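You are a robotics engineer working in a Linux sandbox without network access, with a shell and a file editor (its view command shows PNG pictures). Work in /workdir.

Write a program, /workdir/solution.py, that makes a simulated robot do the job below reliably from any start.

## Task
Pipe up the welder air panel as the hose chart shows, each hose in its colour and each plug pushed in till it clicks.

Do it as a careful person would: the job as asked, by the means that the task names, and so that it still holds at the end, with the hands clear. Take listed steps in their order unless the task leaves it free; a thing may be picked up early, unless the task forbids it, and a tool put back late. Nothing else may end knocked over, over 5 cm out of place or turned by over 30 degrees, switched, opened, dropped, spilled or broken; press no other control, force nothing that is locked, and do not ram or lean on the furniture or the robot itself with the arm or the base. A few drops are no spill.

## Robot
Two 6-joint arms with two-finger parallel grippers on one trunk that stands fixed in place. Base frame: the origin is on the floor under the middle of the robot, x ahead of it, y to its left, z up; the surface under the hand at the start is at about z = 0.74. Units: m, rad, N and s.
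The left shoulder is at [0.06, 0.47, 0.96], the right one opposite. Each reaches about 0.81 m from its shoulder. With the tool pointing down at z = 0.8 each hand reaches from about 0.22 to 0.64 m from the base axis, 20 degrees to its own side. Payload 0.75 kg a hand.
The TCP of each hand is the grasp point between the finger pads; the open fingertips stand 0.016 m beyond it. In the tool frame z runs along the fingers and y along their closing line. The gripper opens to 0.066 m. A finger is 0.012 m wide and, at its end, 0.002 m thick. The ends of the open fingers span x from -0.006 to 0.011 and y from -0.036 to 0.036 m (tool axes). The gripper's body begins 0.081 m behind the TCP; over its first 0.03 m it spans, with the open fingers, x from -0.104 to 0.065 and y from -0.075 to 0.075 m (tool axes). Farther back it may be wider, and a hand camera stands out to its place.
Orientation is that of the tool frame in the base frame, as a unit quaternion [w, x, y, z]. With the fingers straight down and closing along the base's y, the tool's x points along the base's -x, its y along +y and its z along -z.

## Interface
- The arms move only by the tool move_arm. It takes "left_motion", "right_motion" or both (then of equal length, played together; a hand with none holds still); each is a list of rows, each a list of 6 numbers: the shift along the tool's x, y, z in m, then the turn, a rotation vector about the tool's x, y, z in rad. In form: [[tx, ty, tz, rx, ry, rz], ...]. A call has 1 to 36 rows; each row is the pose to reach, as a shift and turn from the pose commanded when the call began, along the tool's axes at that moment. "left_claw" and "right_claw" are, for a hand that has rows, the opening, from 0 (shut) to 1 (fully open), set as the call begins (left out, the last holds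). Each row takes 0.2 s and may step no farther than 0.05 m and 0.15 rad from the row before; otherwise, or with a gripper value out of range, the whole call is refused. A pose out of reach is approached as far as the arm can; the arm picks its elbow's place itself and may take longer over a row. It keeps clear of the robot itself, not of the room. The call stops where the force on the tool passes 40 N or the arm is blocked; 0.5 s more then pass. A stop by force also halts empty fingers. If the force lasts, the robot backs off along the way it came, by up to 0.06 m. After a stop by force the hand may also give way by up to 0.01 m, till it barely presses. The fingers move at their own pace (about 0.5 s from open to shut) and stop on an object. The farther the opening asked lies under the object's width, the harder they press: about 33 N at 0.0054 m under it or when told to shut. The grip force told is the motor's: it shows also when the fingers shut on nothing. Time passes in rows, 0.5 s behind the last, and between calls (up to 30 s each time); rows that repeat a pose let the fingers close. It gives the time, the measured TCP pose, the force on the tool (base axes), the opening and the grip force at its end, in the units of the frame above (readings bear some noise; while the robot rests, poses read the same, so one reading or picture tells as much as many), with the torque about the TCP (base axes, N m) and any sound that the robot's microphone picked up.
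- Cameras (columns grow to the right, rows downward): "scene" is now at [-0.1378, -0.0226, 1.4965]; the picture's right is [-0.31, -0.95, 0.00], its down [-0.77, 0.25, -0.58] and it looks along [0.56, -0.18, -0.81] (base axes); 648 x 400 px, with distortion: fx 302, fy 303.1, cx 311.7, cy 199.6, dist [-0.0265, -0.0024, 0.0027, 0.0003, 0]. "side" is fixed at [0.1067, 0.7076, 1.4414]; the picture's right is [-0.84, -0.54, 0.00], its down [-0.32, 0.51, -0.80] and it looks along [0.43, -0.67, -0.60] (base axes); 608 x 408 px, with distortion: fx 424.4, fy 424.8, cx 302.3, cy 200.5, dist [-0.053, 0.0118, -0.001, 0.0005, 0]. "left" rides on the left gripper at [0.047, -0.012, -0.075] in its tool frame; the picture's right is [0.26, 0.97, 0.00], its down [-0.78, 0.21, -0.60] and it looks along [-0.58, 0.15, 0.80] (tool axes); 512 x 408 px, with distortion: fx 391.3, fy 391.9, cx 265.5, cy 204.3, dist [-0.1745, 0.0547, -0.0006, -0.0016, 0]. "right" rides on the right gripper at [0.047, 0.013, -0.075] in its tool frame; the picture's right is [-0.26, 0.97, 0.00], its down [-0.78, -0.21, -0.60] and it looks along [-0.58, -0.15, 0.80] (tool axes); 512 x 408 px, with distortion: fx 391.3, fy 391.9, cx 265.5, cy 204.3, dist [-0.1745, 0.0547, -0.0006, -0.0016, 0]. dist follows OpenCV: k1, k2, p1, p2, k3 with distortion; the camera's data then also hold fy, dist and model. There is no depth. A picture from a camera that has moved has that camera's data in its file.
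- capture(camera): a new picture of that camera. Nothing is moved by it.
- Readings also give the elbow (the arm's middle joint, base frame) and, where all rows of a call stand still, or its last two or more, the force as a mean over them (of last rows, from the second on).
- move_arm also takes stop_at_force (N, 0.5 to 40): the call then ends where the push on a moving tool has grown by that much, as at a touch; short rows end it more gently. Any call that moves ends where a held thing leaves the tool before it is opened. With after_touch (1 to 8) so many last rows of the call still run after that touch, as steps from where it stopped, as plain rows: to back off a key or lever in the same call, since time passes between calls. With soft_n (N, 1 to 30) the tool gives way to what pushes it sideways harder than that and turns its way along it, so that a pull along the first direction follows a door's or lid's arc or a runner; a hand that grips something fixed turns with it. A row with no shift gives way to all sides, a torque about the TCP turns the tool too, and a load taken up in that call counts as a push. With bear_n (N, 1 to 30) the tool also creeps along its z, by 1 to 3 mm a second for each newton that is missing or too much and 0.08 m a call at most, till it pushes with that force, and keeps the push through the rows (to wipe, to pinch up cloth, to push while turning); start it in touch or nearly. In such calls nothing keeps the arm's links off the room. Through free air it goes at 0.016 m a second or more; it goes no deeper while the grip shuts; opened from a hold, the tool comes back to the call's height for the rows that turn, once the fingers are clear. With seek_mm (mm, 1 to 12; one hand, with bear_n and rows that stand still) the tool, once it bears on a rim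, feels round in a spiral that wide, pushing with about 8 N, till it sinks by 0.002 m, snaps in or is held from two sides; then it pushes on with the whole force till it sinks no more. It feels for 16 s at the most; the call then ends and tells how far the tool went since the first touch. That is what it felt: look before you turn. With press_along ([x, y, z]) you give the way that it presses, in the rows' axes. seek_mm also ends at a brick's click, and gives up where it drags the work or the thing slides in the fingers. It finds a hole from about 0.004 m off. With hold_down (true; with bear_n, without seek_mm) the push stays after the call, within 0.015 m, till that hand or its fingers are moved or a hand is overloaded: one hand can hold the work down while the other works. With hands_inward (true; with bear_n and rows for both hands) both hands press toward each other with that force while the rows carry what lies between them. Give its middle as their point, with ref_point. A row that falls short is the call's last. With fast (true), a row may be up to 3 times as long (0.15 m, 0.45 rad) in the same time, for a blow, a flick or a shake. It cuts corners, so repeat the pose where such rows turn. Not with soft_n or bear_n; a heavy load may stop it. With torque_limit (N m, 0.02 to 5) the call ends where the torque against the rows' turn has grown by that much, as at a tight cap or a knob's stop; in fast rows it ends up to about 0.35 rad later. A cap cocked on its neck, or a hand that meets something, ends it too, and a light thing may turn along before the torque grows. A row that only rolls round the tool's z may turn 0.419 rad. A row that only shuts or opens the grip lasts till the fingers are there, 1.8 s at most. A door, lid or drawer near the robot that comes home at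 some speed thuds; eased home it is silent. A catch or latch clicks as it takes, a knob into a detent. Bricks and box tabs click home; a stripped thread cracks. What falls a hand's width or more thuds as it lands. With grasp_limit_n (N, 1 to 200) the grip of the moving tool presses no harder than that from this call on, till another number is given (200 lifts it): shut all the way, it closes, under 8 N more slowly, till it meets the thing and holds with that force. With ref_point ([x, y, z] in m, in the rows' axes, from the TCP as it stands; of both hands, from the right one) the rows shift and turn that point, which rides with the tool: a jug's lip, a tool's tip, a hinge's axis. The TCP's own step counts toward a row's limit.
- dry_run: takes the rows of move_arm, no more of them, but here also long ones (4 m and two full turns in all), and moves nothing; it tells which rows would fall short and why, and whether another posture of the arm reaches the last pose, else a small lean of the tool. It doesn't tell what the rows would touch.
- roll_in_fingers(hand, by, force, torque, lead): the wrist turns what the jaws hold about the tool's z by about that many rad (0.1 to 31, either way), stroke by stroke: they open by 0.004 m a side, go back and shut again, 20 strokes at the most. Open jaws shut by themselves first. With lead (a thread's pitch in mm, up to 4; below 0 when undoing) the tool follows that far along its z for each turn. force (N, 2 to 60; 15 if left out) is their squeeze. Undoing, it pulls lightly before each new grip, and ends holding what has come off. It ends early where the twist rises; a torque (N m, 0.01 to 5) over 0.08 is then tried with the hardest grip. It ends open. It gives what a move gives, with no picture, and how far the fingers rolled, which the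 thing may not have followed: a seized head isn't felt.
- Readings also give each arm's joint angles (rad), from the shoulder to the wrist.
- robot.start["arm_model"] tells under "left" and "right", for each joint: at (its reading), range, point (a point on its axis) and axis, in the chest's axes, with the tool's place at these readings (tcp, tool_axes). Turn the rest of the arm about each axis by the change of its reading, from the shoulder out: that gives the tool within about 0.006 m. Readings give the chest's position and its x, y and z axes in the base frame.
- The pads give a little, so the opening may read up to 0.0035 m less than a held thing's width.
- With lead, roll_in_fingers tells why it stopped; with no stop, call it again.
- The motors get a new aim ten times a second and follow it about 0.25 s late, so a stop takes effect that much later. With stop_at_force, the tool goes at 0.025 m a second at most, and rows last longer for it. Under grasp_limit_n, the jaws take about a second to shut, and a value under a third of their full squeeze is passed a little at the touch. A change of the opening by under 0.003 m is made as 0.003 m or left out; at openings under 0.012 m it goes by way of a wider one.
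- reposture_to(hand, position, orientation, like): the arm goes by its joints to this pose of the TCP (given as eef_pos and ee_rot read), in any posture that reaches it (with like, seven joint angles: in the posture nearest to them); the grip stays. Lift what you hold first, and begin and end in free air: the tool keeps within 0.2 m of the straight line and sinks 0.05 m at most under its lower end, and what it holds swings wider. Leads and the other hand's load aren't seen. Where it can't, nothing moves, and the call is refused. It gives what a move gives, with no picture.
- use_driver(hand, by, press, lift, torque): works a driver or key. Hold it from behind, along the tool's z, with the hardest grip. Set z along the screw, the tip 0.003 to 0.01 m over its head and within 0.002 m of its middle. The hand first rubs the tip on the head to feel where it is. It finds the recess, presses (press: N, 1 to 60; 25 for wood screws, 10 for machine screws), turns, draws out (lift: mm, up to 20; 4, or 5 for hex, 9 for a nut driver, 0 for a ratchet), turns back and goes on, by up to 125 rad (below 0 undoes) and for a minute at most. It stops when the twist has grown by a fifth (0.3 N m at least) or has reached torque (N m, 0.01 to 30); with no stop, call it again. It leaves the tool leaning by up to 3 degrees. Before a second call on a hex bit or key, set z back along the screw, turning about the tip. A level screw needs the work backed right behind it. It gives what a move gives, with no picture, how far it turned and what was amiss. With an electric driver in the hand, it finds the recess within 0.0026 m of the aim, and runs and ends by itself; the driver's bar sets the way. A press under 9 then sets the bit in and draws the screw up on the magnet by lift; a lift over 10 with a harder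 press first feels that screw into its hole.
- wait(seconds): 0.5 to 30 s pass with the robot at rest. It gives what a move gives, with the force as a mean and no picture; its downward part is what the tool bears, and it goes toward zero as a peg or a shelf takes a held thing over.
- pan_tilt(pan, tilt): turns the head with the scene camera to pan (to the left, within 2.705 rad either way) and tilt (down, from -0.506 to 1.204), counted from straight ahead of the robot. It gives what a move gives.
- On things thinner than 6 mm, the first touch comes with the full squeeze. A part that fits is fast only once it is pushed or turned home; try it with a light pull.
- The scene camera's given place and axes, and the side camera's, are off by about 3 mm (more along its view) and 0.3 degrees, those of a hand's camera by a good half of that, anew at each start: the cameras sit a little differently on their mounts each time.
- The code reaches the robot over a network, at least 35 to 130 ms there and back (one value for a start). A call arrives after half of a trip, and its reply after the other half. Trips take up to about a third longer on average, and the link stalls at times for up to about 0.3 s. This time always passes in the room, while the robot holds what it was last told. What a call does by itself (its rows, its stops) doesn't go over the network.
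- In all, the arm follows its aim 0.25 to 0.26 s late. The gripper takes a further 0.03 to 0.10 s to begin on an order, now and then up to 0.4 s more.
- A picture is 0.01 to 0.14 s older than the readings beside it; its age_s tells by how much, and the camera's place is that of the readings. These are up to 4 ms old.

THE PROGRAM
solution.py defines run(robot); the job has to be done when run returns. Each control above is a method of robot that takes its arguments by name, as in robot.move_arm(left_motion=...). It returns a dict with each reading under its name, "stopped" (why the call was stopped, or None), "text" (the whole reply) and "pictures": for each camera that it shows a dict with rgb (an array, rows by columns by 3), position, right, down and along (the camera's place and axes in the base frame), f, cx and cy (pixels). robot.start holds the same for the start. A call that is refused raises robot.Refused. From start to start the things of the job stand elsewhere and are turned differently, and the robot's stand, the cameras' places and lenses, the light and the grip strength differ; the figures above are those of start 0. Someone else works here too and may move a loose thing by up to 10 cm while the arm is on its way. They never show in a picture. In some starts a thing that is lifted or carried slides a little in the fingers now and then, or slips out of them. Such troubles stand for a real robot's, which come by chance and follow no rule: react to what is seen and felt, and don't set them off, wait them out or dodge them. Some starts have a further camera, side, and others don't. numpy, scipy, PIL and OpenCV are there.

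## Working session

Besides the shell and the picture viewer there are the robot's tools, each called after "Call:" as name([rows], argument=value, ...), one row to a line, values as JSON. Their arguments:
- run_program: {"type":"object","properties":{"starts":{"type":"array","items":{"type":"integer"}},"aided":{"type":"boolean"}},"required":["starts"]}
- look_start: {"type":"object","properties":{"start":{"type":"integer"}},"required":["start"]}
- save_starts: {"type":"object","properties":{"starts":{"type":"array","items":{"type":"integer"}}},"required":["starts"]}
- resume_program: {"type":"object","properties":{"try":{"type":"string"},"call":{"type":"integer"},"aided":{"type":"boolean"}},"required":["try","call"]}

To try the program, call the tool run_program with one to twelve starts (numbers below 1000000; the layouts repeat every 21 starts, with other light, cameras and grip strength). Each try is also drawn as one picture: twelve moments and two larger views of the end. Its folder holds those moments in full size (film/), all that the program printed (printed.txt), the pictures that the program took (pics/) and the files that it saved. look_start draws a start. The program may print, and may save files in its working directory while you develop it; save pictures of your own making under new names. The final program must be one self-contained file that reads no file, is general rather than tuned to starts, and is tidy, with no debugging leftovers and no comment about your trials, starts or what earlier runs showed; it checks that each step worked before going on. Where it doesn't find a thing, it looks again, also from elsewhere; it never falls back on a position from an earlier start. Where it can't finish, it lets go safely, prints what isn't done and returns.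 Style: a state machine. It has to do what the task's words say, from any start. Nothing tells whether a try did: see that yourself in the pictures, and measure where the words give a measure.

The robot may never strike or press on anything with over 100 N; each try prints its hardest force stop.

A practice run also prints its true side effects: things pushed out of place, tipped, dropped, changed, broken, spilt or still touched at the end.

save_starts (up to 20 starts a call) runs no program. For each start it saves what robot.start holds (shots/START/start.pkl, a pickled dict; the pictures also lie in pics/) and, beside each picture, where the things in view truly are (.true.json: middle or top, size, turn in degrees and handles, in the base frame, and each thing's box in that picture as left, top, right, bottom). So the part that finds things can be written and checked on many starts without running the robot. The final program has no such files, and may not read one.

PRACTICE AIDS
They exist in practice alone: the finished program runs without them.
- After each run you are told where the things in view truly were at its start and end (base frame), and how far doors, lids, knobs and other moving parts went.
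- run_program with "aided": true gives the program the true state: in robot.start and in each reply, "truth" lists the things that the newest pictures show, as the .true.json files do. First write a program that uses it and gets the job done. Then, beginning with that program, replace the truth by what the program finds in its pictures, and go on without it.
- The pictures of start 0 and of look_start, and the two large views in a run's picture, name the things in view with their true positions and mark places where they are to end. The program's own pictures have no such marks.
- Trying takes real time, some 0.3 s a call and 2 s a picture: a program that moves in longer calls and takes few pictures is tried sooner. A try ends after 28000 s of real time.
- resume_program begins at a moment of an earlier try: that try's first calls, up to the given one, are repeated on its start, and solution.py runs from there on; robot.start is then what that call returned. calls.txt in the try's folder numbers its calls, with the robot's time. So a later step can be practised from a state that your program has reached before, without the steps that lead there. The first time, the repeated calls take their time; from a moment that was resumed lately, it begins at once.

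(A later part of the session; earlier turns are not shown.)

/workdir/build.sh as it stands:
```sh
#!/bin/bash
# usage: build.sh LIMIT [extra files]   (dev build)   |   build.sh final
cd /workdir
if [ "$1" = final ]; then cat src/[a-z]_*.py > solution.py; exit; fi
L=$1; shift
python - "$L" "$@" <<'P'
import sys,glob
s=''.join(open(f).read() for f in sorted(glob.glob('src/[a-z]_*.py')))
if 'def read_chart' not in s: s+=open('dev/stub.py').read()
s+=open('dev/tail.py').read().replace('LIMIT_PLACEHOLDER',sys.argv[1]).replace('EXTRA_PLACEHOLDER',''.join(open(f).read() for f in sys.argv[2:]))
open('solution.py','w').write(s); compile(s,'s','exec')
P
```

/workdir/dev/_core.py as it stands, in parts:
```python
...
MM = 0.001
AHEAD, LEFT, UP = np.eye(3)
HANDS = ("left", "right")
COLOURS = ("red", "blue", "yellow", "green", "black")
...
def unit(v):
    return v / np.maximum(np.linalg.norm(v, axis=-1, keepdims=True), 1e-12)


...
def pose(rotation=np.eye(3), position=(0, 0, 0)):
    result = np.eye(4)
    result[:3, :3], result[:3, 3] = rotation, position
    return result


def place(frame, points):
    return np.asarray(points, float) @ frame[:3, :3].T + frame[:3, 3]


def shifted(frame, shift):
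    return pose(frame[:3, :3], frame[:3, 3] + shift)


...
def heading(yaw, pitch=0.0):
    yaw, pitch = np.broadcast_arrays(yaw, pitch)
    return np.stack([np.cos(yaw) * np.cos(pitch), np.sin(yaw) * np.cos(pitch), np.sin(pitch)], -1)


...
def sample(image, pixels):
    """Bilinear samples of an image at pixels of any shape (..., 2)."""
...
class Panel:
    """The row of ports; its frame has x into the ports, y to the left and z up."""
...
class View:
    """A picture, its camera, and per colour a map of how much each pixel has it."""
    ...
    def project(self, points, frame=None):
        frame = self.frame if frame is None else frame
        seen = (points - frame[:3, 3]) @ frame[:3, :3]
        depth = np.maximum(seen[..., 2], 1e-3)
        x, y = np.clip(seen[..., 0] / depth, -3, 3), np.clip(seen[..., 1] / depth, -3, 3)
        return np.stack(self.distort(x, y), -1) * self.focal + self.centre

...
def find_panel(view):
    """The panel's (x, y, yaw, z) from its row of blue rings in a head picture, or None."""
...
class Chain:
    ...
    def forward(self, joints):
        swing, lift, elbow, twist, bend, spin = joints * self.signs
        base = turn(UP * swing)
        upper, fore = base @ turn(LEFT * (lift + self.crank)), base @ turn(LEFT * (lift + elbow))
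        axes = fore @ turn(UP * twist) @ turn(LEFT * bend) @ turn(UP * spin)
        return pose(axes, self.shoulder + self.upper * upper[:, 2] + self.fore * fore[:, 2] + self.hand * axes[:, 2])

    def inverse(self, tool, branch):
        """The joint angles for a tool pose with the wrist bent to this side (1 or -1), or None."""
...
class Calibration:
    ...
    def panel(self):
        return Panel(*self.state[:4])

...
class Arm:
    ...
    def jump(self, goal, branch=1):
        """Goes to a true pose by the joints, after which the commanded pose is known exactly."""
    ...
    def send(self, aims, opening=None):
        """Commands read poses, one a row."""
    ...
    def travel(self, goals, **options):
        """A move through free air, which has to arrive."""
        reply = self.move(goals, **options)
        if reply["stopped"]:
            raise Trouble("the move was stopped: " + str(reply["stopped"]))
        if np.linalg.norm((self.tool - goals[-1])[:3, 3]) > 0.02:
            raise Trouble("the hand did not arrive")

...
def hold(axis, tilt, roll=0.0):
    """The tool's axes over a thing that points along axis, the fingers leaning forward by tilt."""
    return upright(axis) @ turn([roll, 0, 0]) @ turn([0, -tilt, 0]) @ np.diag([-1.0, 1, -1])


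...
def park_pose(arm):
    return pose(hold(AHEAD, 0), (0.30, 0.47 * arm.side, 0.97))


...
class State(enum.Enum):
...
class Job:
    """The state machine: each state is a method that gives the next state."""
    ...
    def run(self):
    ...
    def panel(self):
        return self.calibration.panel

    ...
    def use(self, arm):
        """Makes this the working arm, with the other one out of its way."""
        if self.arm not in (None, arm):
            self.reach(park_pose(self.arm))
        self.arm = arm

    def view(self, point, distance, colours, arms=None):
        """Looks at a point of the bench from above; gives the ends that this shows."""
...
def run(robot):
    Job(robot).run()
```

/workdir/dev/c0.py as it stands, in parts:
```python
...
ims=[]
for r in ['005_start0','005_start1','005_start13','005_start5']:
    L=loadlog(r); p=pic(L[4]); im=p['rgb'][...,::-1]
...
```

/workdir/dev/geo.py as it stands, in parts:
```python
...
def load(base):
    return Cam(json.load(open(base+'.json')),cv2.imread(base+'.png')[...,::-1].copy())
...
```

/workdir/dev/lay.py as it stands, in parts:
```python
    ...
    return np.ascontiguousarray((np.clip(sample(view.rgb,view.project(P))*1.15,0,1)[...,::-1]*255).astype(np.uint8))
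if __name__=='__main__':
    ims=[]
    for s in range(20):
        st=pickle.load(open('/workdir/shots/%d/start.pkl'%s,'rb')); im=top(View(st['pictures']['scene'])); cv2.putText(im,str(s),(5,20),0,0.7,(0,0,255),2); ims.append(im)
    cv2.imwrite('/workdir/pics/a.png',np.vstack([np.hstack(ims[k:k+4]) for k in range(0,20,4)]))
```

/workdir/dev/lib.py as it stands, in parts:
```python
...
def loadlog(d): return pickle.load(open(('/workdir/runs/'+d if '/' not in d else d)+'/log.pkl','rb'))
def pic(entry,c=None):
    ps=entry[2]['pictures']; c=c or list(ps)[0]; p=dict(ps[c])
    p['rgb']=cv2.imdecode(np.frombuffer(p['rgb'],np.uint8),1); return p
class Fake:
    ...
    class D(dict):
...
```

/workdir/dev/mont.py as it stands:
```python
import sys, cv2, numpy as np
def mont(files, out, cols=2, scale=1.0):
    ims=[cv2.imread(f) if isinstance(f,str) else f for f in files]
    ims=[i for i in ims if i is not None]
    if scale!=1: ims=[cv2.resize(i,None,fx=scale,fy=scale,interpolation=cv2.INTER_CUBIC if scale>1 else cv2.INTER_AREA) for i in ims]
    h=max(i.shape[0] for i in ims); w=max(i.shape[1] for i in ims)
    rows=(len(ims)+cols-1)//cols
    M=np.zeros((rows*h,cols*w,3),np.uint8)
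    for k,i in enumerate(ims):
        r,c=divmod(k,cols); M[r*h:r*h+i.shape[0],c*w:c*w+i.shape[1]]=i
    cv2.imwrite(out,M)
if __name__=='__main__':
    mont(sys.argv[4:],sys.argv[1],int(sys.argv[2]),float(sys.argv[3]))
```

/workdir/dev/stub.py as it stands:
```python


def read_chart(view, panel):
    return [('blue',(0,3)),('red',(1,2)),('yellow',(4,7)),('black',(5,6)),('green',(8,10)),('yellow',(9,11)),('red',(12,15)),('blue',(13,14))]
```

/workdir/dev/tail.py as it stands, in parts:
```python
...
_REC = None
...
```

View /workdir/pics/a.png

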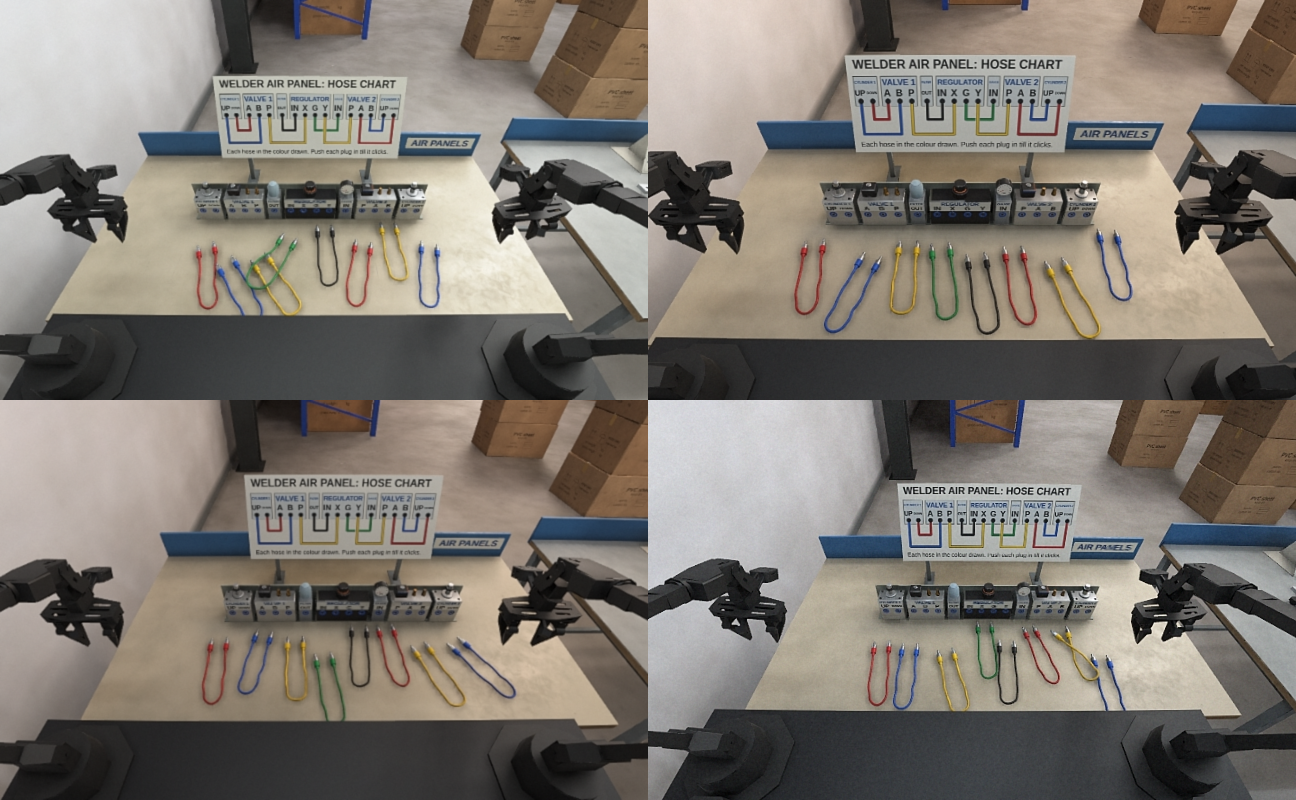

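```bash
cd /workdir/dev; cat > c1.py <<'E'
from lib import *
def items():
    for r in ['005_start0','005_start1','005_start13','005_start5']:
        yield r,View(pic(loadlog(r)[4]))
    for s in range(20):
        st=pickle.load(open('/workdir/shots/%d/start.pkl'%s,'rb')); yield str(s),View(st['pictures']['scene'])
if __name__=='__main__':
    ims=[]
    for n,v in items():
        p=find_panel(v)
        if p is None: print(n,'none'); continue
        P=Panel(*p)
        ys=np.arange(0.42,-0.42,-0.0018); zs=np.arange(0.42,0.08,-0.0018)
        pts=place(P.frame,np.stack(np.broadcast_arrays(0.16+0*ys[None],ys[None],zs[:,None]),-1))
        im=np.ascontiguousarray((sample(v.rgb,v.project(pts))[...,::-1]*255).astype(np.uint8)); cv2.putText(im,n,(5,20),0,0.6,(0,0,255),2); ims.append(im)
    while len(ims)%3: ims.append(ims[0]*0)
    cv2.imwrite('/workdir/pics/a.png',np.vstack([np.hstack(ims[k:k+3]) for k in range(0,len(ims),3)]))
E
python c1.py; python -c "
import json;print([ (t['name'],t.get('centre'),t.get('size')) for t in json.load(open('/workdir/shots/0/pics/000_scene.true.json')) if 'plug' not in t['name']])" 2>&1 | cut -c1-1500
```

```text
Traceback (most recent call last):
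  File "<string>", line 2, in <module>
    import json;print([ (t['name'],t.get('centre'),t.get('size')) for t in json.load(open('/workdir/shots/0/pics/000_scene.true.json')) if 'plug' not in t['name']])
                                                                                                                                                         ~^^^^^^^^
TypeError: string indices must be integers, not 'str'
```

View /workdir/pics/a.png

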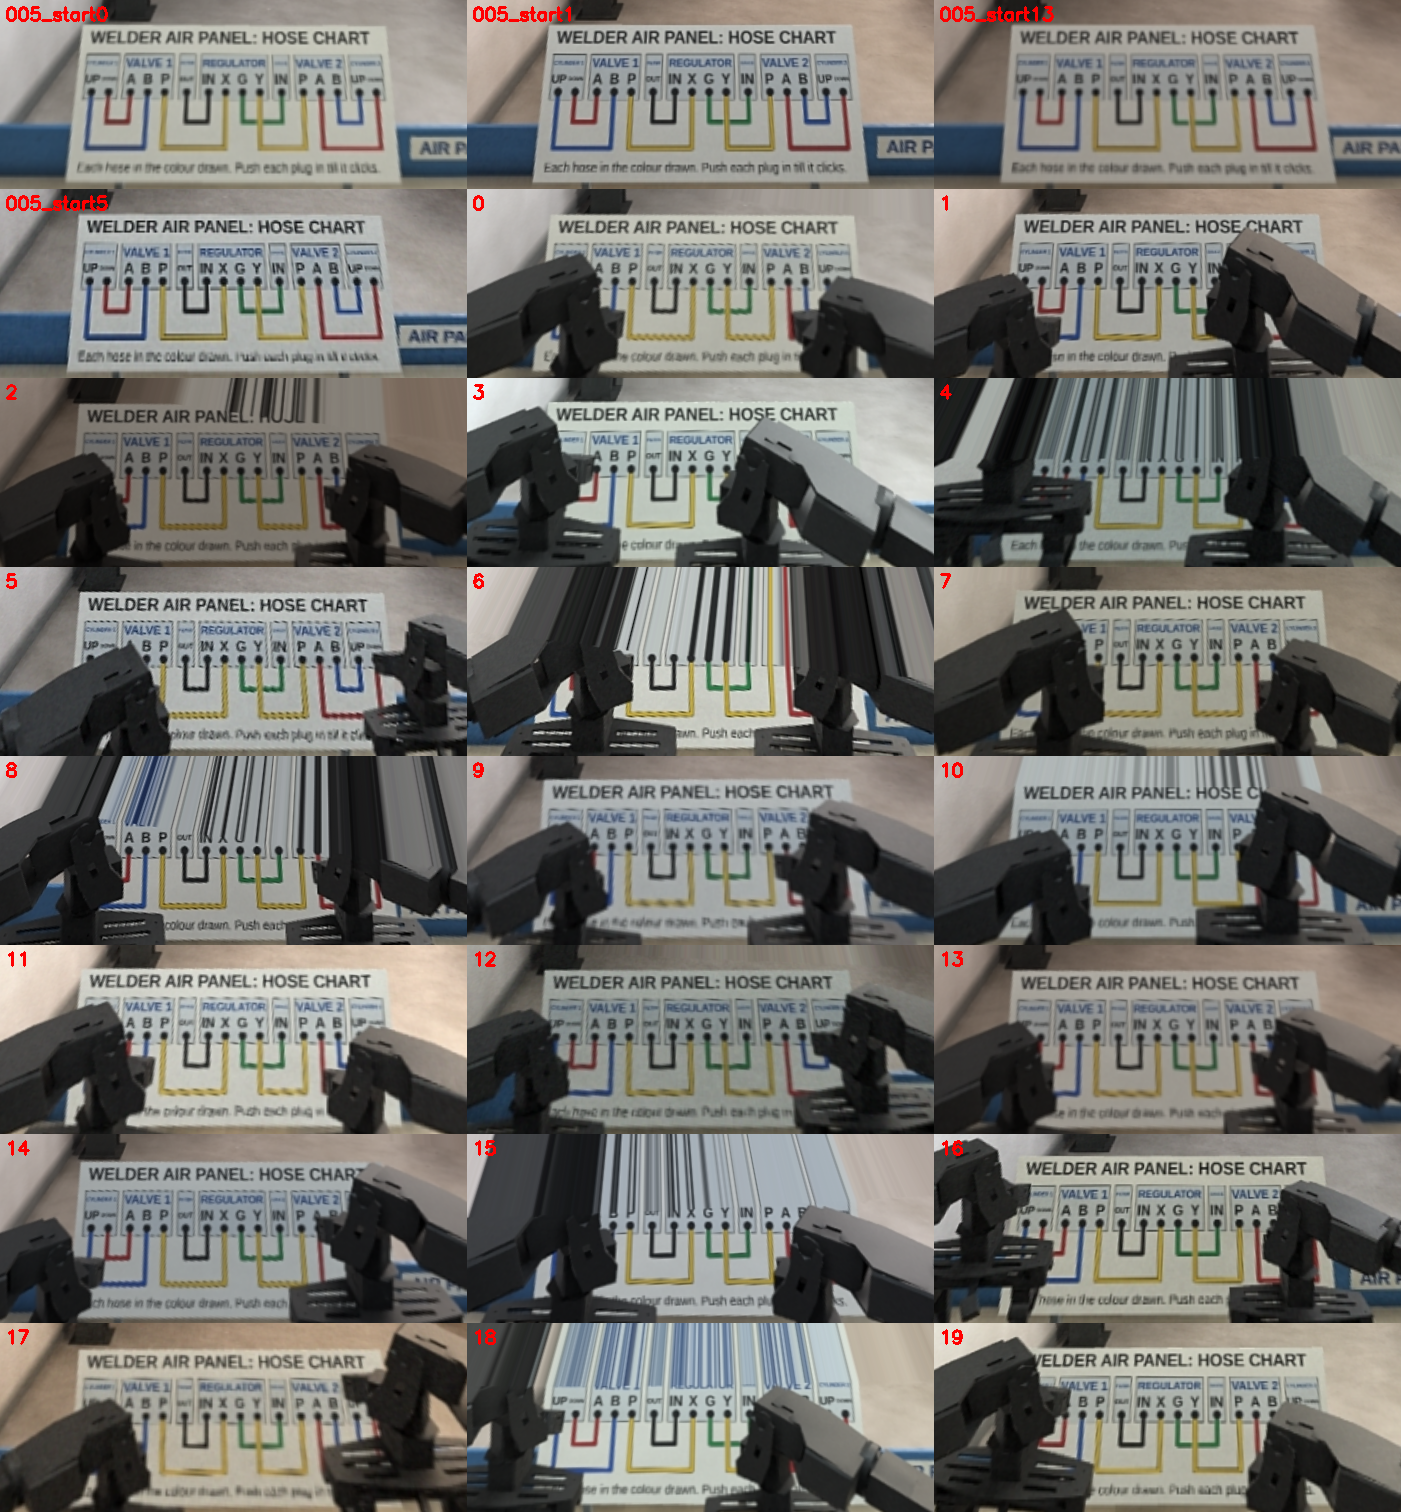

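```bash
cd /workdir; cat > src/b_q_chart.py <<'E'
# ---------------------------------------------------------------- the chart

# How much of the red, green and blue light each ink takes away.
INKS = unit(np.array([[0.35, 0.75, 0.7], [0.75, 0.6, 0.3], [0.15, 0.3, 0.75], [0.7, 0.4, 0.6], [0.7, 0.7, 0.7]]))


def read_chart(view, panel):
    """The hoses that the chart behind the panel shows, as (colour, (port, port)), or None.

    The chart draws the ports as a row of dots in the panel's order, and each hose as a bracket under two of them.
    """
    rows, columns = np.mgrid[-80:100, -200:201]
    sheet = np.array([0.16, 0, 0.255]) - 2 * MM * (rows[..., None] * heading(0, 1.0) + columns[..., None] * LEFT)
    rgb = sample(view.rgb, view.project(place(panel.frame, sheet)))
    paper = cv2.GaussianBlur(cv2.morphologyEx(rgb, cv2.MORPH_CLOSE, np.ones((15, 15))), (0, 0), 4)
    ink = np.clip(1 - rgb / (paper + 0.01), 0, 1)
    dark = ink.max(-1)

    stems = ndimage.uniform_filter1d(dark, 14, axis=0, origin=-7)
    blots = ndimage.uniform_filter(ink.min(-1), 5)
    trials = np.array(list(itertools.product(np.arange(170, 231), np.arange(0.62, 0.86, 0.004))))
    dots = (trials[:, :1] - trials[:, 1:] * Panel.SIDEWAYS / (2 * MM) + 0.5).astype(int)
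    gaps = (dots[:, 1:] + dots[:, :-1]) // 2
    scores = np.array([(blots[row] + stems[row + 5])[dots].mean(1) - (blots[row] + stems[row + 5])[gaps].mean(1)
                       for row in range(120)])
    top, best = np.unravel_index(scores.argmax(), scores.shape)
    dots = dots[best]

    tints = np.array([ink[top + 8:top + 20, dot - 2:dot + 3].mean((0, 1)) for dot in dots])
    colours = (tints @ INKS.T).argmax(1)
    lines = ndimage.maximum_filter(dark, 3)

    def bracket(pair):
        """How clearly the two dots are joined, by the weakest stretch of the best bracket."""
        first, last = dots[list(pair)]
        strokes = [np.concatenate([lines[top:row, first], lines[row, first:last], lines[top:row, last]])
                   for row in range(top + 15, top + 60)]
        return max(np.percentile(stroke, 4) for stroke in strokes) / lines[top + 8:top + 20, [first, last]].mean()

    def pairings(ports):
        if not ports:
            yield []
        for other in ports[1:]:
            yield from ([(ports[0], other)] + rest for rest in pairings([port for port in ports[1:] if port != other]))

    hoses = []
    for index, colour in enumerate(COLOURS):
        ports = np.nonzero(colours == index)[0].tolist()
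        if len(ports) % 2 or len(ports) > 8:
            return None
        clearness, pairs = max((min(map(bracket, pairs), default=1), pairs) for pairs in pairings(ports))
        if clearness < 0.45:
            return None
        hoses += [(colour, pair) for pair in pairs]
    return hoses


E
cat > dev/c2.py <<'E'
from lib import *
from c1 import items
import _core
src=open('/workdir/src/b_q_chart.py').read().replace("    hoses = []\n","    global DBG; DBG=dict(locals())\n    hoses = []\n")
exec(src,_core.__dict__)
ims=[]
for n,v in list(items())[:int(sys.argv[1])]:
    P=Panel(*find_panel(v)); t=time.time(); h=_core.read_chart(v,P); D=_core.DBG
    print(n,'%.2f'%(time.time()-t),D['top'],D['trials'][D['best']],'%.2f'%D['scores'].max(),''.join('RBYGK'[c] for c in D['colours']),h and ' '.join('%s%d-%d:%.2f'%(c[0],*p,D['bracket'](p)) for c,p in h))
    if n.startswith('005'): print(np.round(unit(D['tints'][[1,0,4,8,5]]),2).tolist())
    im=np.ascontiguousarray((D['rgb'][...,::-1]*255).astype(np.uint8))
    for d in D['dots']: cv2.circle(im,(int(d),int(D['top'])),1,(255,0,255),-1)
    ims.append(cv2.resize(im,None,fx=1.6,fy=1.6))
cv2.imwrite('/workdir/pics/a.png',np.vstack([np.hstack(ims[k:k+2]) for k in range(0,4,2)]))
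E
cd dev; python c2.py 24
```

```text
005_start0 0.08 80 [200.      0.728] 1.19 BRRBYKKYGYGYRBBR r1-2:0.94 r12-15:0.81 b0-3:0.87 b13-14:0.95 y4-7:0.96 y9-11:0.85 g8-10:0.95 b5-6:0.98
[[0.38999998569488525, 0.6499999761581421, 0.6499999761581421], [0.699999988079071, 0.6000000238418579, 0.3799999952316284], [0.27000001072883606, 0.4000000059604645, 0.8799999952316284], [0.6600000262260437, 0.46000000834465027, 0.6000000238418579], [0.5799999833106995, 0.5699999928474426, 0.5799999833106995]]
005_start1 0.08 80 [200.      0.732] 1.32 BRRBYKKYGYGYRBBR r1-2:0.98 r12-15:0.92 b0-3:0.97 b13-14:0.96 y4-7:0.99 y9-11:0.94 g8-10:0.89 b5-6:0.97
[[0.36000001430511475, 0.6600000262260437, 0.6600000262260437], [0.7200000286102295, 0.6000000238418579, 0.3499999940395355], [0.23999999463558197, 0.3799999952316284, 0.8899999856948853], [0.6700000166893005, 0.44999998807907104, 0.5899999737739563], [0.5799999833106995, 0.5799999833106995, 0.5799999833106995]]
005_start13 0.08 80 [198.      0.728] 1.14 BRRBYKKYGYGYRBBR r1-2:0.98 r12-15:0.55 b0-3:0.92 b13-14:0.89 y4-7:0.98 y9-11:0.89 g8-10:0.87 b5-6:0.96
[[0.38999998569488525, 0.6499999761581421, 0.6499999761581421], [0.699999988079071, 0.6100000143051147, 0.3799999952316284], [0.25999999046325684, 0.41999998688697815, 0.8700000047683716], [0.6499999761581421, 0.4699999988079071, 0.6000000238418579], [0.5699999928474426, 0.5799999833106995, 0.5799999833106995]]
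005_start5 0.08 80 [198.      0.724] 1.29 BRRBYKKYGYGYRBBR r1-2:0.95 r12-15:0.96 b0-3:0.97 b13-14:0.93 y4-7:0.98 y9-11:0.92 g8-10:0.86 b5-6:0.94
[[0.4000000059604645, 0.6499999761581421, 0.6399999856948853], [0.699999988079071, 0.6000000238418579, 0.4000000059604645], [0.2800000011920929, 0.4000000059604645, 0.8700000047683716], [0.6600000262260437, 0.4699999988079071, 0.5799999833106995], [0.5799999833106995, 0.5799999833106995, 0.5699999928474426]]
0 0.04 80 [201.      0.728] 0.93 KKKBYKKYGYGYRBKK None
1 0.04 80 [199.     0.72] 0.79 KRRBYKKYGYKKKKKK None
2 0.04 81 [198.     0.72] 1.00 KKRBYKKYGYGYRKKK None
3 0.04 80 [200.      0.732] 0.68 KKRBYKKYGKKKKKKK None
4 0.05 80 [202.      0.716] 0.73 KKKKYKKYGYGKKKKK None
5 0.13 80 [199.      0.732] 1.04 KKKKYKKYGYGYRBBR None
6 0.05 79 [199.      0.732] 0.62 KRKKKKKYGYGYRKKK None
7 0.05 79 [201.      0.732] 0.80 KKKKKKKYGYGYRKKK None
8 0.04 82 [198.     0.72] 0.97 KKRBYKKYGYGYKKKK None
9 0.04 79 [198.      0.736] 0.74 KKRBYKKYGYKYKKKK None
10 0.04 79 [200.      0.732] 0.70 KKKBYKKYGYGKKKKK None
11 0.05 79 [200.      0.728] 0.87 KKRBYKKYGYGYRBKK None
12 0.05 80 [198.      0.728] 1.06 KRRBYKKYGYGYRBKK None
13 0.04 81 [198.      0.732] 0.84 KKRBYKKYGYGYKKKK None
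14 0.04 82 [199.      0.724] 1.05 BRRBYKKYGYGYRKKK None
15 0.04 80 [199.      0.728] 0.78 KKKKYKKYGYGYRKKK None
16 0.04 78 [202.      0.736] 1.05 KKRBYKKYGYGYRKKR None
17 0.05 81 [198.      0.724] 0.93 KKKBYKKYGYGYRBKR None
18 0.05 79 [201.      0.732] 0.85 KRRBYKKYGYKKKKKK None
19 0.05 80 [202.      0.728] 0.89 KKRBYKKYGYGYRKKK None
```

View /workdir/pics/a.png

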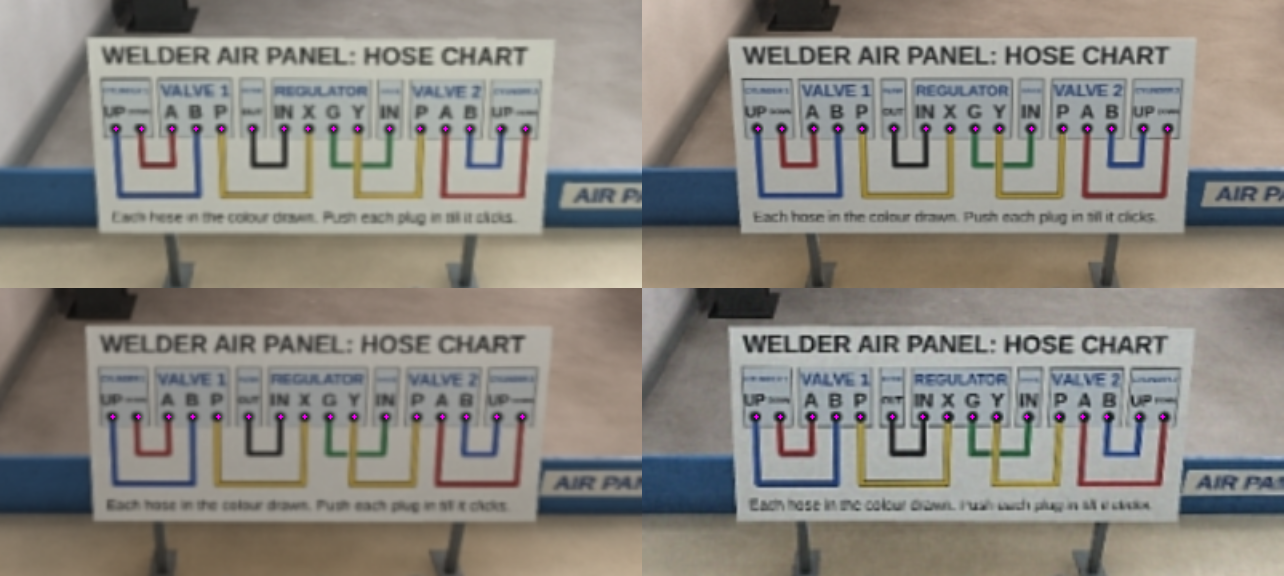

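```bash
cd /workdir; python - <<'E'
s=open('src/b_q_chart.py').read()
s=s.replace("[[0.35, 0.75, 0.7], [0.75, 0.6, 0.3], [0.15, 0.3, 0.75], [0.7, 0.4, 0.6], [0.7, 0.7, 0.7]]","[[39, 65, 65], [70, 60, 38], [27, 40, 88], [66, 46, 59], [58, 58, 58]]").replace("heading(0, 1.0)","heading(0, 1.2)")
open('src/b_q_chart.py','w').write(s)
E
cd dev; python c2.py 24 | grep -v '^\[' | cut -c1-170
```

```text
005_start0 0.08 80 [200.      0.732] 1.21 BRRBYKKYGYGYRBBR r1-2:0.96 r12-15:0.79 b0-3:0.94 b13-14:0.88 y4-7:0.97 y9-11:0.86 g8-10:0.90 b5-6:0.98
005_start1 0.08 80 [200.      0.732] 1.34 BRRBYKKYGYGYRBBR r1-2:0.95 r12-15:0.98 b0-3:0.96 b13-14:0.97 y4-7:0.98 y9-11:0.96 g8-10:0.85 b5-6:0.98
005_start13 0.07 80 [198.      0.732] 1.16 BRRBYKKYGYGYRBBR r1-2:0.97 r12-15:0.95 b0-3:0.94 b13-14:0.87 y4-7:0.98 y9-11:0.98 g8-10:0.84 b5-6:0.89
005_start5 0.08 80 [198.      0.728] 1.31 BRRBYKKYGYGYRBBR r1-2:0.93 r12-15:0.94 b0-3:0.98 b13-14:0.91 y4-7:0.98 y9-11:0.93 g8-10:0.87 b5-6:0.95
0 0.04 80 [201.      0.728] 0.94 KKKBYKKYGYGYRBKK None
1 0.04 80 [199.     0.72] 0.81 KRRBYKKYGYKKKKKY None
2 0.04 81 [199.      0.728] 0.99 KKRBYKKYGYGYRKKK None
3 0.04 80 [200.      0.732] 0.69 KKRBYKKYGKKKKKKK None
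4 0.04 80 [202.      0.724] 0.74 KKKKYKKYGYGKKKKK None
5 0.12 80 [199.      0.732] 1.05 KKKKYKKYGYGYRBBR None
6 0.05 79 [199.      0.732] 0.61 KRKKKKKYGYGYRKKK None
7 0.04 79 [201.      0.736] 0.79 KKKKKKKYGYGYRKKK None
8 0.05 82 [198.     0.72] 0.98 KKRBYKKYGYGYKKKK None
9 0.04 79 [198.      0.736] 0.74 KKRBYKKYGYGYKKKK None
10 0.05 79 [200.      0.732] 0.70 KKKBYKKYGYGKKKKK None
11 0.05 79 [200.      0.728] 0.87 KKRBYKKYGYGYRBKK None
12 0.04 80 [198.      0.728] 1.06 BRRBYKKYGYGYRBKK None
13 0.04 81 [199.      0.736] 0.85 KKRBYKKYGYGYKKKK None
14 0.04 82 [199.      0.724] 1.06 BRRBYKKYGYGYRKKK None
15 0.04 80 [199.      0.728] 0.78 KKKKYKKYGYGYRKKK None
16 0.04 78 [202.     0.74] 1.04 KKRBYKKYGYGYRKKR None
17 0.05 81 [198.      0.728] 0.92 KKKBYKKYGYGYRBBR None
18 0.04 79 [201.     0.74] 0.85 KRRBYKKYGYKKKKKK None
19 0.04 80 [201.      0.732] 0.91 KKRBYKKYGYGYRKKK None
```

```bash
cd /workdir; grep -l seek runs/*/solution.py; for r in 003_start0 003_start1 003_start5 004_start1 004_start13; do echo == $r; python - <<E
import pickle
L=pickle.load(open('/workdir/runs/$r/log.pkl','rb'))
for i,(n,k,d) in enumerate(L):
    if 'bear_n' in k: print(i,{a:b for a,b in k.items() if 'motion' not in a and a!='press_along'},'%.1f'%(d['clock']-L[i-1][2]['clock']),[l[:230] for l in d['text'].split('\n') if not l.startswith(('clock','left_','right_','chest','head','taken','stops so'))])
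E
done; cat dev/k5.py
```

```text
runs/004_start1/solution.py
runs/004_start13/solution.py
== 003_start0
== 003_start1
== 003_start5
== 004_start1
== 004_start13
from lib import *
def qpose(r,h):
    w,x,y,z=r[h+'_ee_rot']; return pose(Rotation.from_quat([x,y,z,w]).as_matrix(),r[h+'_eef_pos'])
def feats(ch,q):
    # d(height)/dq of elbow, wrist, tcp
    def hs(q):
        T=ch.forward(q); w=T[:3,3]-ch.hand*T[:3,2]
        return np.array([ch.upper*np.cos(q[1]+ch.crank),w[2],T[2,3]-w[2],T[2,0]*0.1])
    return jacobian(hs,q)
def rows(run):
    L=loadlog(run); st=L[0][2]; out=[]
    for h in HANDS:
        ch=Chain(st['arm_model'][h],st['chest position'],1 if h=='left' else -1); aim=qpose(st,h); ok=False; qprev=None
        for i,(n,kw,r) in enumerate(L):
            if n=='reposture_to' and kw['hand']==h:
                w,x,y,z=kw['orientation']; aim=pose(Rotation.from_quat([x,y,z,w]).as_matrix(),kw['position']); ok=True; aims=None
            elif n=='move_arm' and h+'_motion' in kw:
                aims=[aim]+[aim@pose(turn(s[3:]),s[:3]) for s in kw[h+'_motion']]; aim=aims[-1]
                if 'reach' in r['text'] or 'bear_n' in kw or r['stopped']: ok=False
            else: continue
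            b=np.sign(r[h+'_joint angles'][5]); q=ch.inverse(qpose(r,h),b)
            tip=qpose(r,h)[:3,3]
            if ok and aims is not None and abs(q[4])>0.25 and np.linalg.norm(r[h+'_ft_force'])<15 and not(tip[0]>0.503 and r[h+'_finger_gap']<0.02) and tip[2]>0.775:
                Q=[ch.inverse(a,b) for a in aims]
                if all(x is not None for x in Q):
                    Q=np.array(Q); up=Q[-1]-Q.min(0); dn=Q.max(0)-Q[-1]; d=q-qprev
                    way=np.where((dn<1e-4)&(d>2e-3),1,np.where((up<1e-4)&(d<-2e-3),-1,0))
                    sp=np.abs(Q[-1]-Q[-2])
                    out.append(dict(run=run,h=h,i=i,q=q,lag=Q[-1]-q,way=way,f=feats(ch,q),sp=sp,d=d,gap=r[h+'_finger_gap']))
            qprev=q
    return out
if __name__=='__main__':
    R=[x for run in sys.argv[1:] for x in rows(run)]
    print(len(R))
    for j in range(6):
        for w in (1,-1):
            S=[x for x in R if x['way'][j]==w]; y=np.array([x['lag'][j] for x in S])*1e3
            F=np.array([x['f'][:,j] for x in S]); 
            A=np.column_stack([np.ones(len(S)),F]); keep=np.ones(len(S),bool)
            for _ in range(3):
                c=np.linalg.solve(A[keep].T@A[keep]+1e-4*np.eye(5),A[keep].T@y[keep]); e=y-A@c; keep=np.abs(e)<3*e[keep].std()
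            per={}
            for x,ee in zip(S,e): per.setdefault(x['run'][9:]+x['h'][0],[]).append(ee)
            print('j%d %+d n=%d raw %.1f+-%.1f fit %s res %.1f (%d out)'%(j+1,w,len(S),y.mean(),y.std(),np.round(c,1),e[keep].std(),(~keep).sum()),' '.join('%s:%.0f/%.0f'%(k,np.median(v),np.std(v)) for k,v in per.items() if len(v)>3))Traceback (most recent call last):
  File "<stdin>", line 4, in <module>
KeyError: 'clock'
Traceback (most recent call last):
  File "<stdin>", line 4, in <module>
KeyError: 'clock'
```

```bash
cd /workdir; for r in 004_start1 004_start13; do echo == $r; python - <<E
import pickle
L=pickle.load(open('/workdir/runs/$r/log.pkl','rb'))
for i,(n,k,d) in enumerate(L):
    if 'bear_n' in k: print(i,{a:b for a,b in k.items() if 'motion' not in a and a!='press_along'},[l[:330] for l in d['text'].split('\n') if not l.startswith(('left_','right_','chest','head','taken','stops so'))])
E
done; cd dev; python k5.py 005_start0 005_start1 005_start5 005_start13 006_start0 006_start1 | cut -c1-260
```

```text
== 004_start1
48 {'bear_n': 25, 'seek_mm': 4} ['clock: 67.0', "left joints allow a turn about the tool's z of: [3.665, -2.269]", 'the left tool went since the first touch: [0.0021, -0.0053, -0.0014]']
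94 {'bear_n': 25, 'seek_mm': 4} ['clock: 127.6', "left joints allow a turn about the tool's z of: [3.142, -2.967]", 'the left tool went since the first touch: [0.0011, 0.0057, -0.0024]']
145 {'bear_n': 25, 'seek_mm': 4} ['clock: 184.6', "right joints allow a turn about the tool's z of: [2.094, -4.014]", 'the right tool went since the first touch: [0.0132, -0.0003, -0.0059]', 'heard: snap', 'stopped in row 2 (right hand): it sank and bears again, or is held from two sides; the commanded pose is now the measured one']
193 {'bear_n': 25, 'seek_mm': 4} ['clock: 272.8', "right joints allow a turn about the tool's z of: [2.269, -3.84]", 'the right tool went since the first touch: [0.0006, -0.0003, 0.0027]']
== 004_start13
49 {'bear_n': 25, 'seek_mm': 4} ['clock: 59.6', "left joints allow a turn about the tool's z of: [3.491, -2.443]", 'the left tool went since the first touch: [0.0167, 0.0091, 0.0038]', 'stopped in row 2 (left hand): the force on the tool passed its limit at 41 N (the readings are from after the stop); the commanded pose is now the measured one']
131 {'bear_n': 25, 'seek_mm': 4} ['clock: 178.2', "right joints allow a turn about the tool's z of: [2.793, -3.142]", 'the right tool went since the first touch: [0.0006, 0.0004, 0.0023]']
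178 {'bear_n': 25, 'seek_mm': 4} ['clock: 244.4', "right joints allow a turn about the tool's z of: [3.142, -2.967]", 'the right tool went since the first touch: [0.0049, 0.0008, 0.0021]']
202
j1 +1 n=91 raw 4.3+-3.3 fit [ 4.3  0.  -0.   0.  -0. ] res 3.3 (0 out) 0l:1/3 0r:-0/3 1l:2/4 1r:1/2 5l:2/3 5r:-1/2 13l:0/1 13r:-2/4
j1 -1 n=68 raw -3.7+-3.1 fit [-3.7  0.   0.   0.   0. ] res 3.1 (0 out) 0l:-1/3 0r:-1/3 1l:-1/3 1r:1/3 5l:3/2 5r:0/2 13r:0/2
j2 +1 n=92 raw -1.4+-4.9 fit [14.3  9.5 29.7 35.8 -9.7] res 3.6 (2 out) 0l:-1/3 0r:1/2 1l:-2/3 1r:1/5 5l:1/3 5r:-1/3 13l:3/5 13r:1/7
j2 -1 n=65 raw -35.0+-8.6 fit [-22.4  54.8  30.8   1.4  37.1] res 3.2 (1 out) 0l:-1/2 0r:-0/2 1l:-2/5 1r:-1/3 5l:-4/3 5r:4/1 13r:3/3
j3 +1 n=54 raw 2.0+-4.2 fit [10.   0.  56.7 17.2 75.4] res 3.1 (1 out) 0l:1/3 0r:-1/3 1l:1/5 1r:-1/3 5r:-1/2 13r:-1/3
j3 -1 n=97 raw -16.2+-6.3 fit [-21.7   0.   -5.9 -51.1  40.5] res 4.7 (4 out) 0l:-1/3 0r:-3/3 1l:0/4 1r:2/10 5l:3/4 5r:4/5 13l:3/11 13r:0/5
j4 +1 n=76 raw 0.4+-7.7 fit [ 2.1  0.  -0.  81.8  3.4] res 5.5 (2 out) 0l:2/7 0r:-0/2 1l:0/9 1r:0/2 5l:-3/10 5r:-0/5 13r:1/5
j4 -1 n=52 raw -6.2+-7.3 fit [ -3.8   0.    0.  130.7  22. ] res 6.4 (0 out) 0l:-0/8 0r:0/4 1l:2/4 1r:1/3 5l:-8/3 5r:3/5 13r:3/4
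j5 +1 n=94 raw 5.2+-5.2 fit [ 5.7  0.  -0.  48.   2.6] res 5.0 (0 out) 0l:1/3 0r:-0/4 1l:2/4 1r:-3/7 5l:-2/3 5r:2/5 13r:1/5
j5 -1 n=56 raw -5.6+-5.3 fit [ -4.3   0.    0.   21.3 -14.7] res 5.2 (0 out) 0l:-1/6 0r:3/2 1l:-3/4 1r:2/5 5l:3/3 5r:-1/4 13r:3/5
j6 +1 n=91 raw 4.2+-5.4 fit [ 4.2  0.   0.  -0.  63.4] res 5.4 (0 out) 0l:-1/7 0r:-1/6 1l:0/4 1r:-1/4 5l:6/3 5r:-0/5 13l:1/3 13r:-2/4
j6 -1 n=79 raw -1.0+-7.8 fit [ -1.7   0.    0.    0.  -90.1] res 6.6 (2 out) 0l:0/8 0r:-2/4 1l:-1/10 1r:2/4 5l:3/9 5r:-2/6 13r:-2/7
```

```bash
cd /workdir; mv src/b_q_chart.py src/b_sheet.py; cat > dev/x3.py <<'E'
def _survey(j):
    out = []
    for a, P in ((j.arms[0], (0.47, 0.15, 0.83)), (j.arms[1], (0.47, -0.08, 0.83))):
        T = pose(hold(AHEAD, 0.55), P)
        a.jump(shifted(T, -0.04 * AHEAD)); a.travel([T], opening=0.0145, rest=1)
        c = a.chain.inverse(a.aim, 1)
        def go(tag, c, rest=0):
            r = a.send([a.chain.forward(c)] * (1 + rest)); out.append((a.hand, tag, c.copy(), a.joints, np.array(r[a.hand + '_joint angles']), r['clock']))
        go('rest', c); go('rest', c)
        if a.hand == 'left':
            for k, st in enumerate((3, 8, 5, 4, 4, 4)):
                for s in [1] * 6 + [-1] * 10 + [1] * 6:
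                    c[k] += s * st * 1e-3; go('j%d' % k, c)
        else:
            for d, n in ((AHEAD, 8), (-AHEAD, 14), (AHEAD, 14), (LEFT, 8), (-LEFT, 10)):
                for _ in range(n):
                    c = a.chain.inverse(shifted(a.chain.forward(c), 0.003 * d), 1); go('c', c)
                go('rest', c, 3)
        a.jump(park_pose(a))
    _pk.dump(out, open('loops.pkl', 'wb'))
    return State.DONE
Job.survey = _survey
_inner_run = lambda r: (setattr(_REC, 'job', Job(r)), _REC.job.run())
E
./build.sh 2 dev/x3.py
```

```text
(no output)
```

Call:
run_program(starts=[1], aided=true)

```text
start 1: the program ran to its end; ended at 174 s after 202 calls; force stops 0; side effects: none; picture: runs/007_start1/film.png
truly, at the start (base frame, m): blue air hose middle [0.313, 0.268, 0.744]; blue hose plug middle [0.426, 0.26, 0.748], turned -106.0 degrees; blue hose plug middle [0.413, 0.214, 0.748], turned -106.0 degrees; red air hose middle [0.357, 0.376, 0.744]; red hose plug middle [0.463, 0.418, 0.748], turned -81.0 degrees; red hose plug middle [0.47, 0.371, 0.748], turned -81.0 degrees; yellow air hose middle [0.354, 0.138, 0.744]; yellow hose plug middle [0.464, 0.163, 0.748], turned -90.0 degrees; yellow hose plug middle [0.464, 0.115, 0.748], turned -90.0 degrees; black air hose middle [0.312, -0.058, 0.744]; black hose plug middle [0.419, -0.021, 0.748], turned -83.0 degrees; black hose plug middle [0.425, -0.068, 0.748], turned -83.0 degrees; green air hose middle [0.346, 0.037, 0.744]; green hose plug middle [0.453, 0.074, 0.748], turned -83.0 degrees; green hose plug middle [0.458, 0.027, 0.748], turned -83.0 degrees; yellow air hose middle [0.296, -0.276, 0.744]
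truly, at the end (base frame, m): blue air hose middle [0.313, 0.268, 0.744]; blue hose plug middle [0.426, 0.26, 0.748], turned -106.0 degrees; blue hose plug middle [0.413, 0.214, 0.748], turned -106.0 degrees; red air hose middle [0.357, 0.376, 0.744]; red hose plug middle [0.463, 0.418, 0.748], turned -81.0 degrees; red hose plug middle [0.47, 0.371, 0.748], turned -81.0 degrees; yellow air hose middle [0.354, 0.138, 0.744]; yellow hose plug middle [0.464, 0.163, 0.748], turned -90.0 degrees; yellow hose plug middle [0.464, 0.115, 0.748], turned -90.0 degrees; black air hose middle [0.312, -0.058, 0.744]; black hose plug middle [0.419, -0.021, 0.748], turned -83.0 degrees; black hose plug middle [0.425, -0.068, 0.748], turned -83.0 degrees; green air hose middle [0.346, 0.037, 0.744]; green hose plug middle [0.453, 0.074, 0.748], turned -83.0 degrees; green hose plug middle [0.458, 0.027, 0.748], turned -83.0 degrees; yellow air hose middle [0.296, -0.276, 0.744]
seated 0 setbacks 0 clock 174 real 492
```

```bash
cd /workdir/dev; cat > k7.py <<'E'
from lib import *
import matplotlib; matplotlib.use('Agg'); import matplotlib.pyplot as plt
O=pickle.load(open('/workdir/runs/007_start1/loops.pkl','rb'))
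fig,ax=plt.subplots(6,2,figsize=(16,11))
for c,h in enumerate(HANDS):
    S=[o for o in O if o[0]==h]; A=np.array([o[2] for o in S]); Q=np.array([o[3] for o in S]); print(Q[0])
    for k in range(6):
        if c==0: ax[k,c].plot((A[:,k]-Q[0,k])*1e3,'.-'); ax[k,c].plot((Q[:,k]-Q[0,k])*1e3,'.-')
        else: ax[k,c].plot((A[:,k]-Q[:,k])*1e3,'.-'); ax[k,c].plot(np.diff(Q[:,k],prepend=Q[0,k])*1e3,'.-')
        ax[k,c].grid()
plt.tight_layout(); plt.savefig('/workdir/pics/a.png',dpi=90)
E
python k7.py
```

```text
Traceback (most recent call last):
  File "/workdir/dev/k7.py", line 2, in <module>
    import matplotlib; matplotlib.use('Agg'); import matplotlib.pyplot as plt
    ^^^^^^^^^^^^^^^^^
ModuleNotFoundError: No module named 'matplotlib'
```

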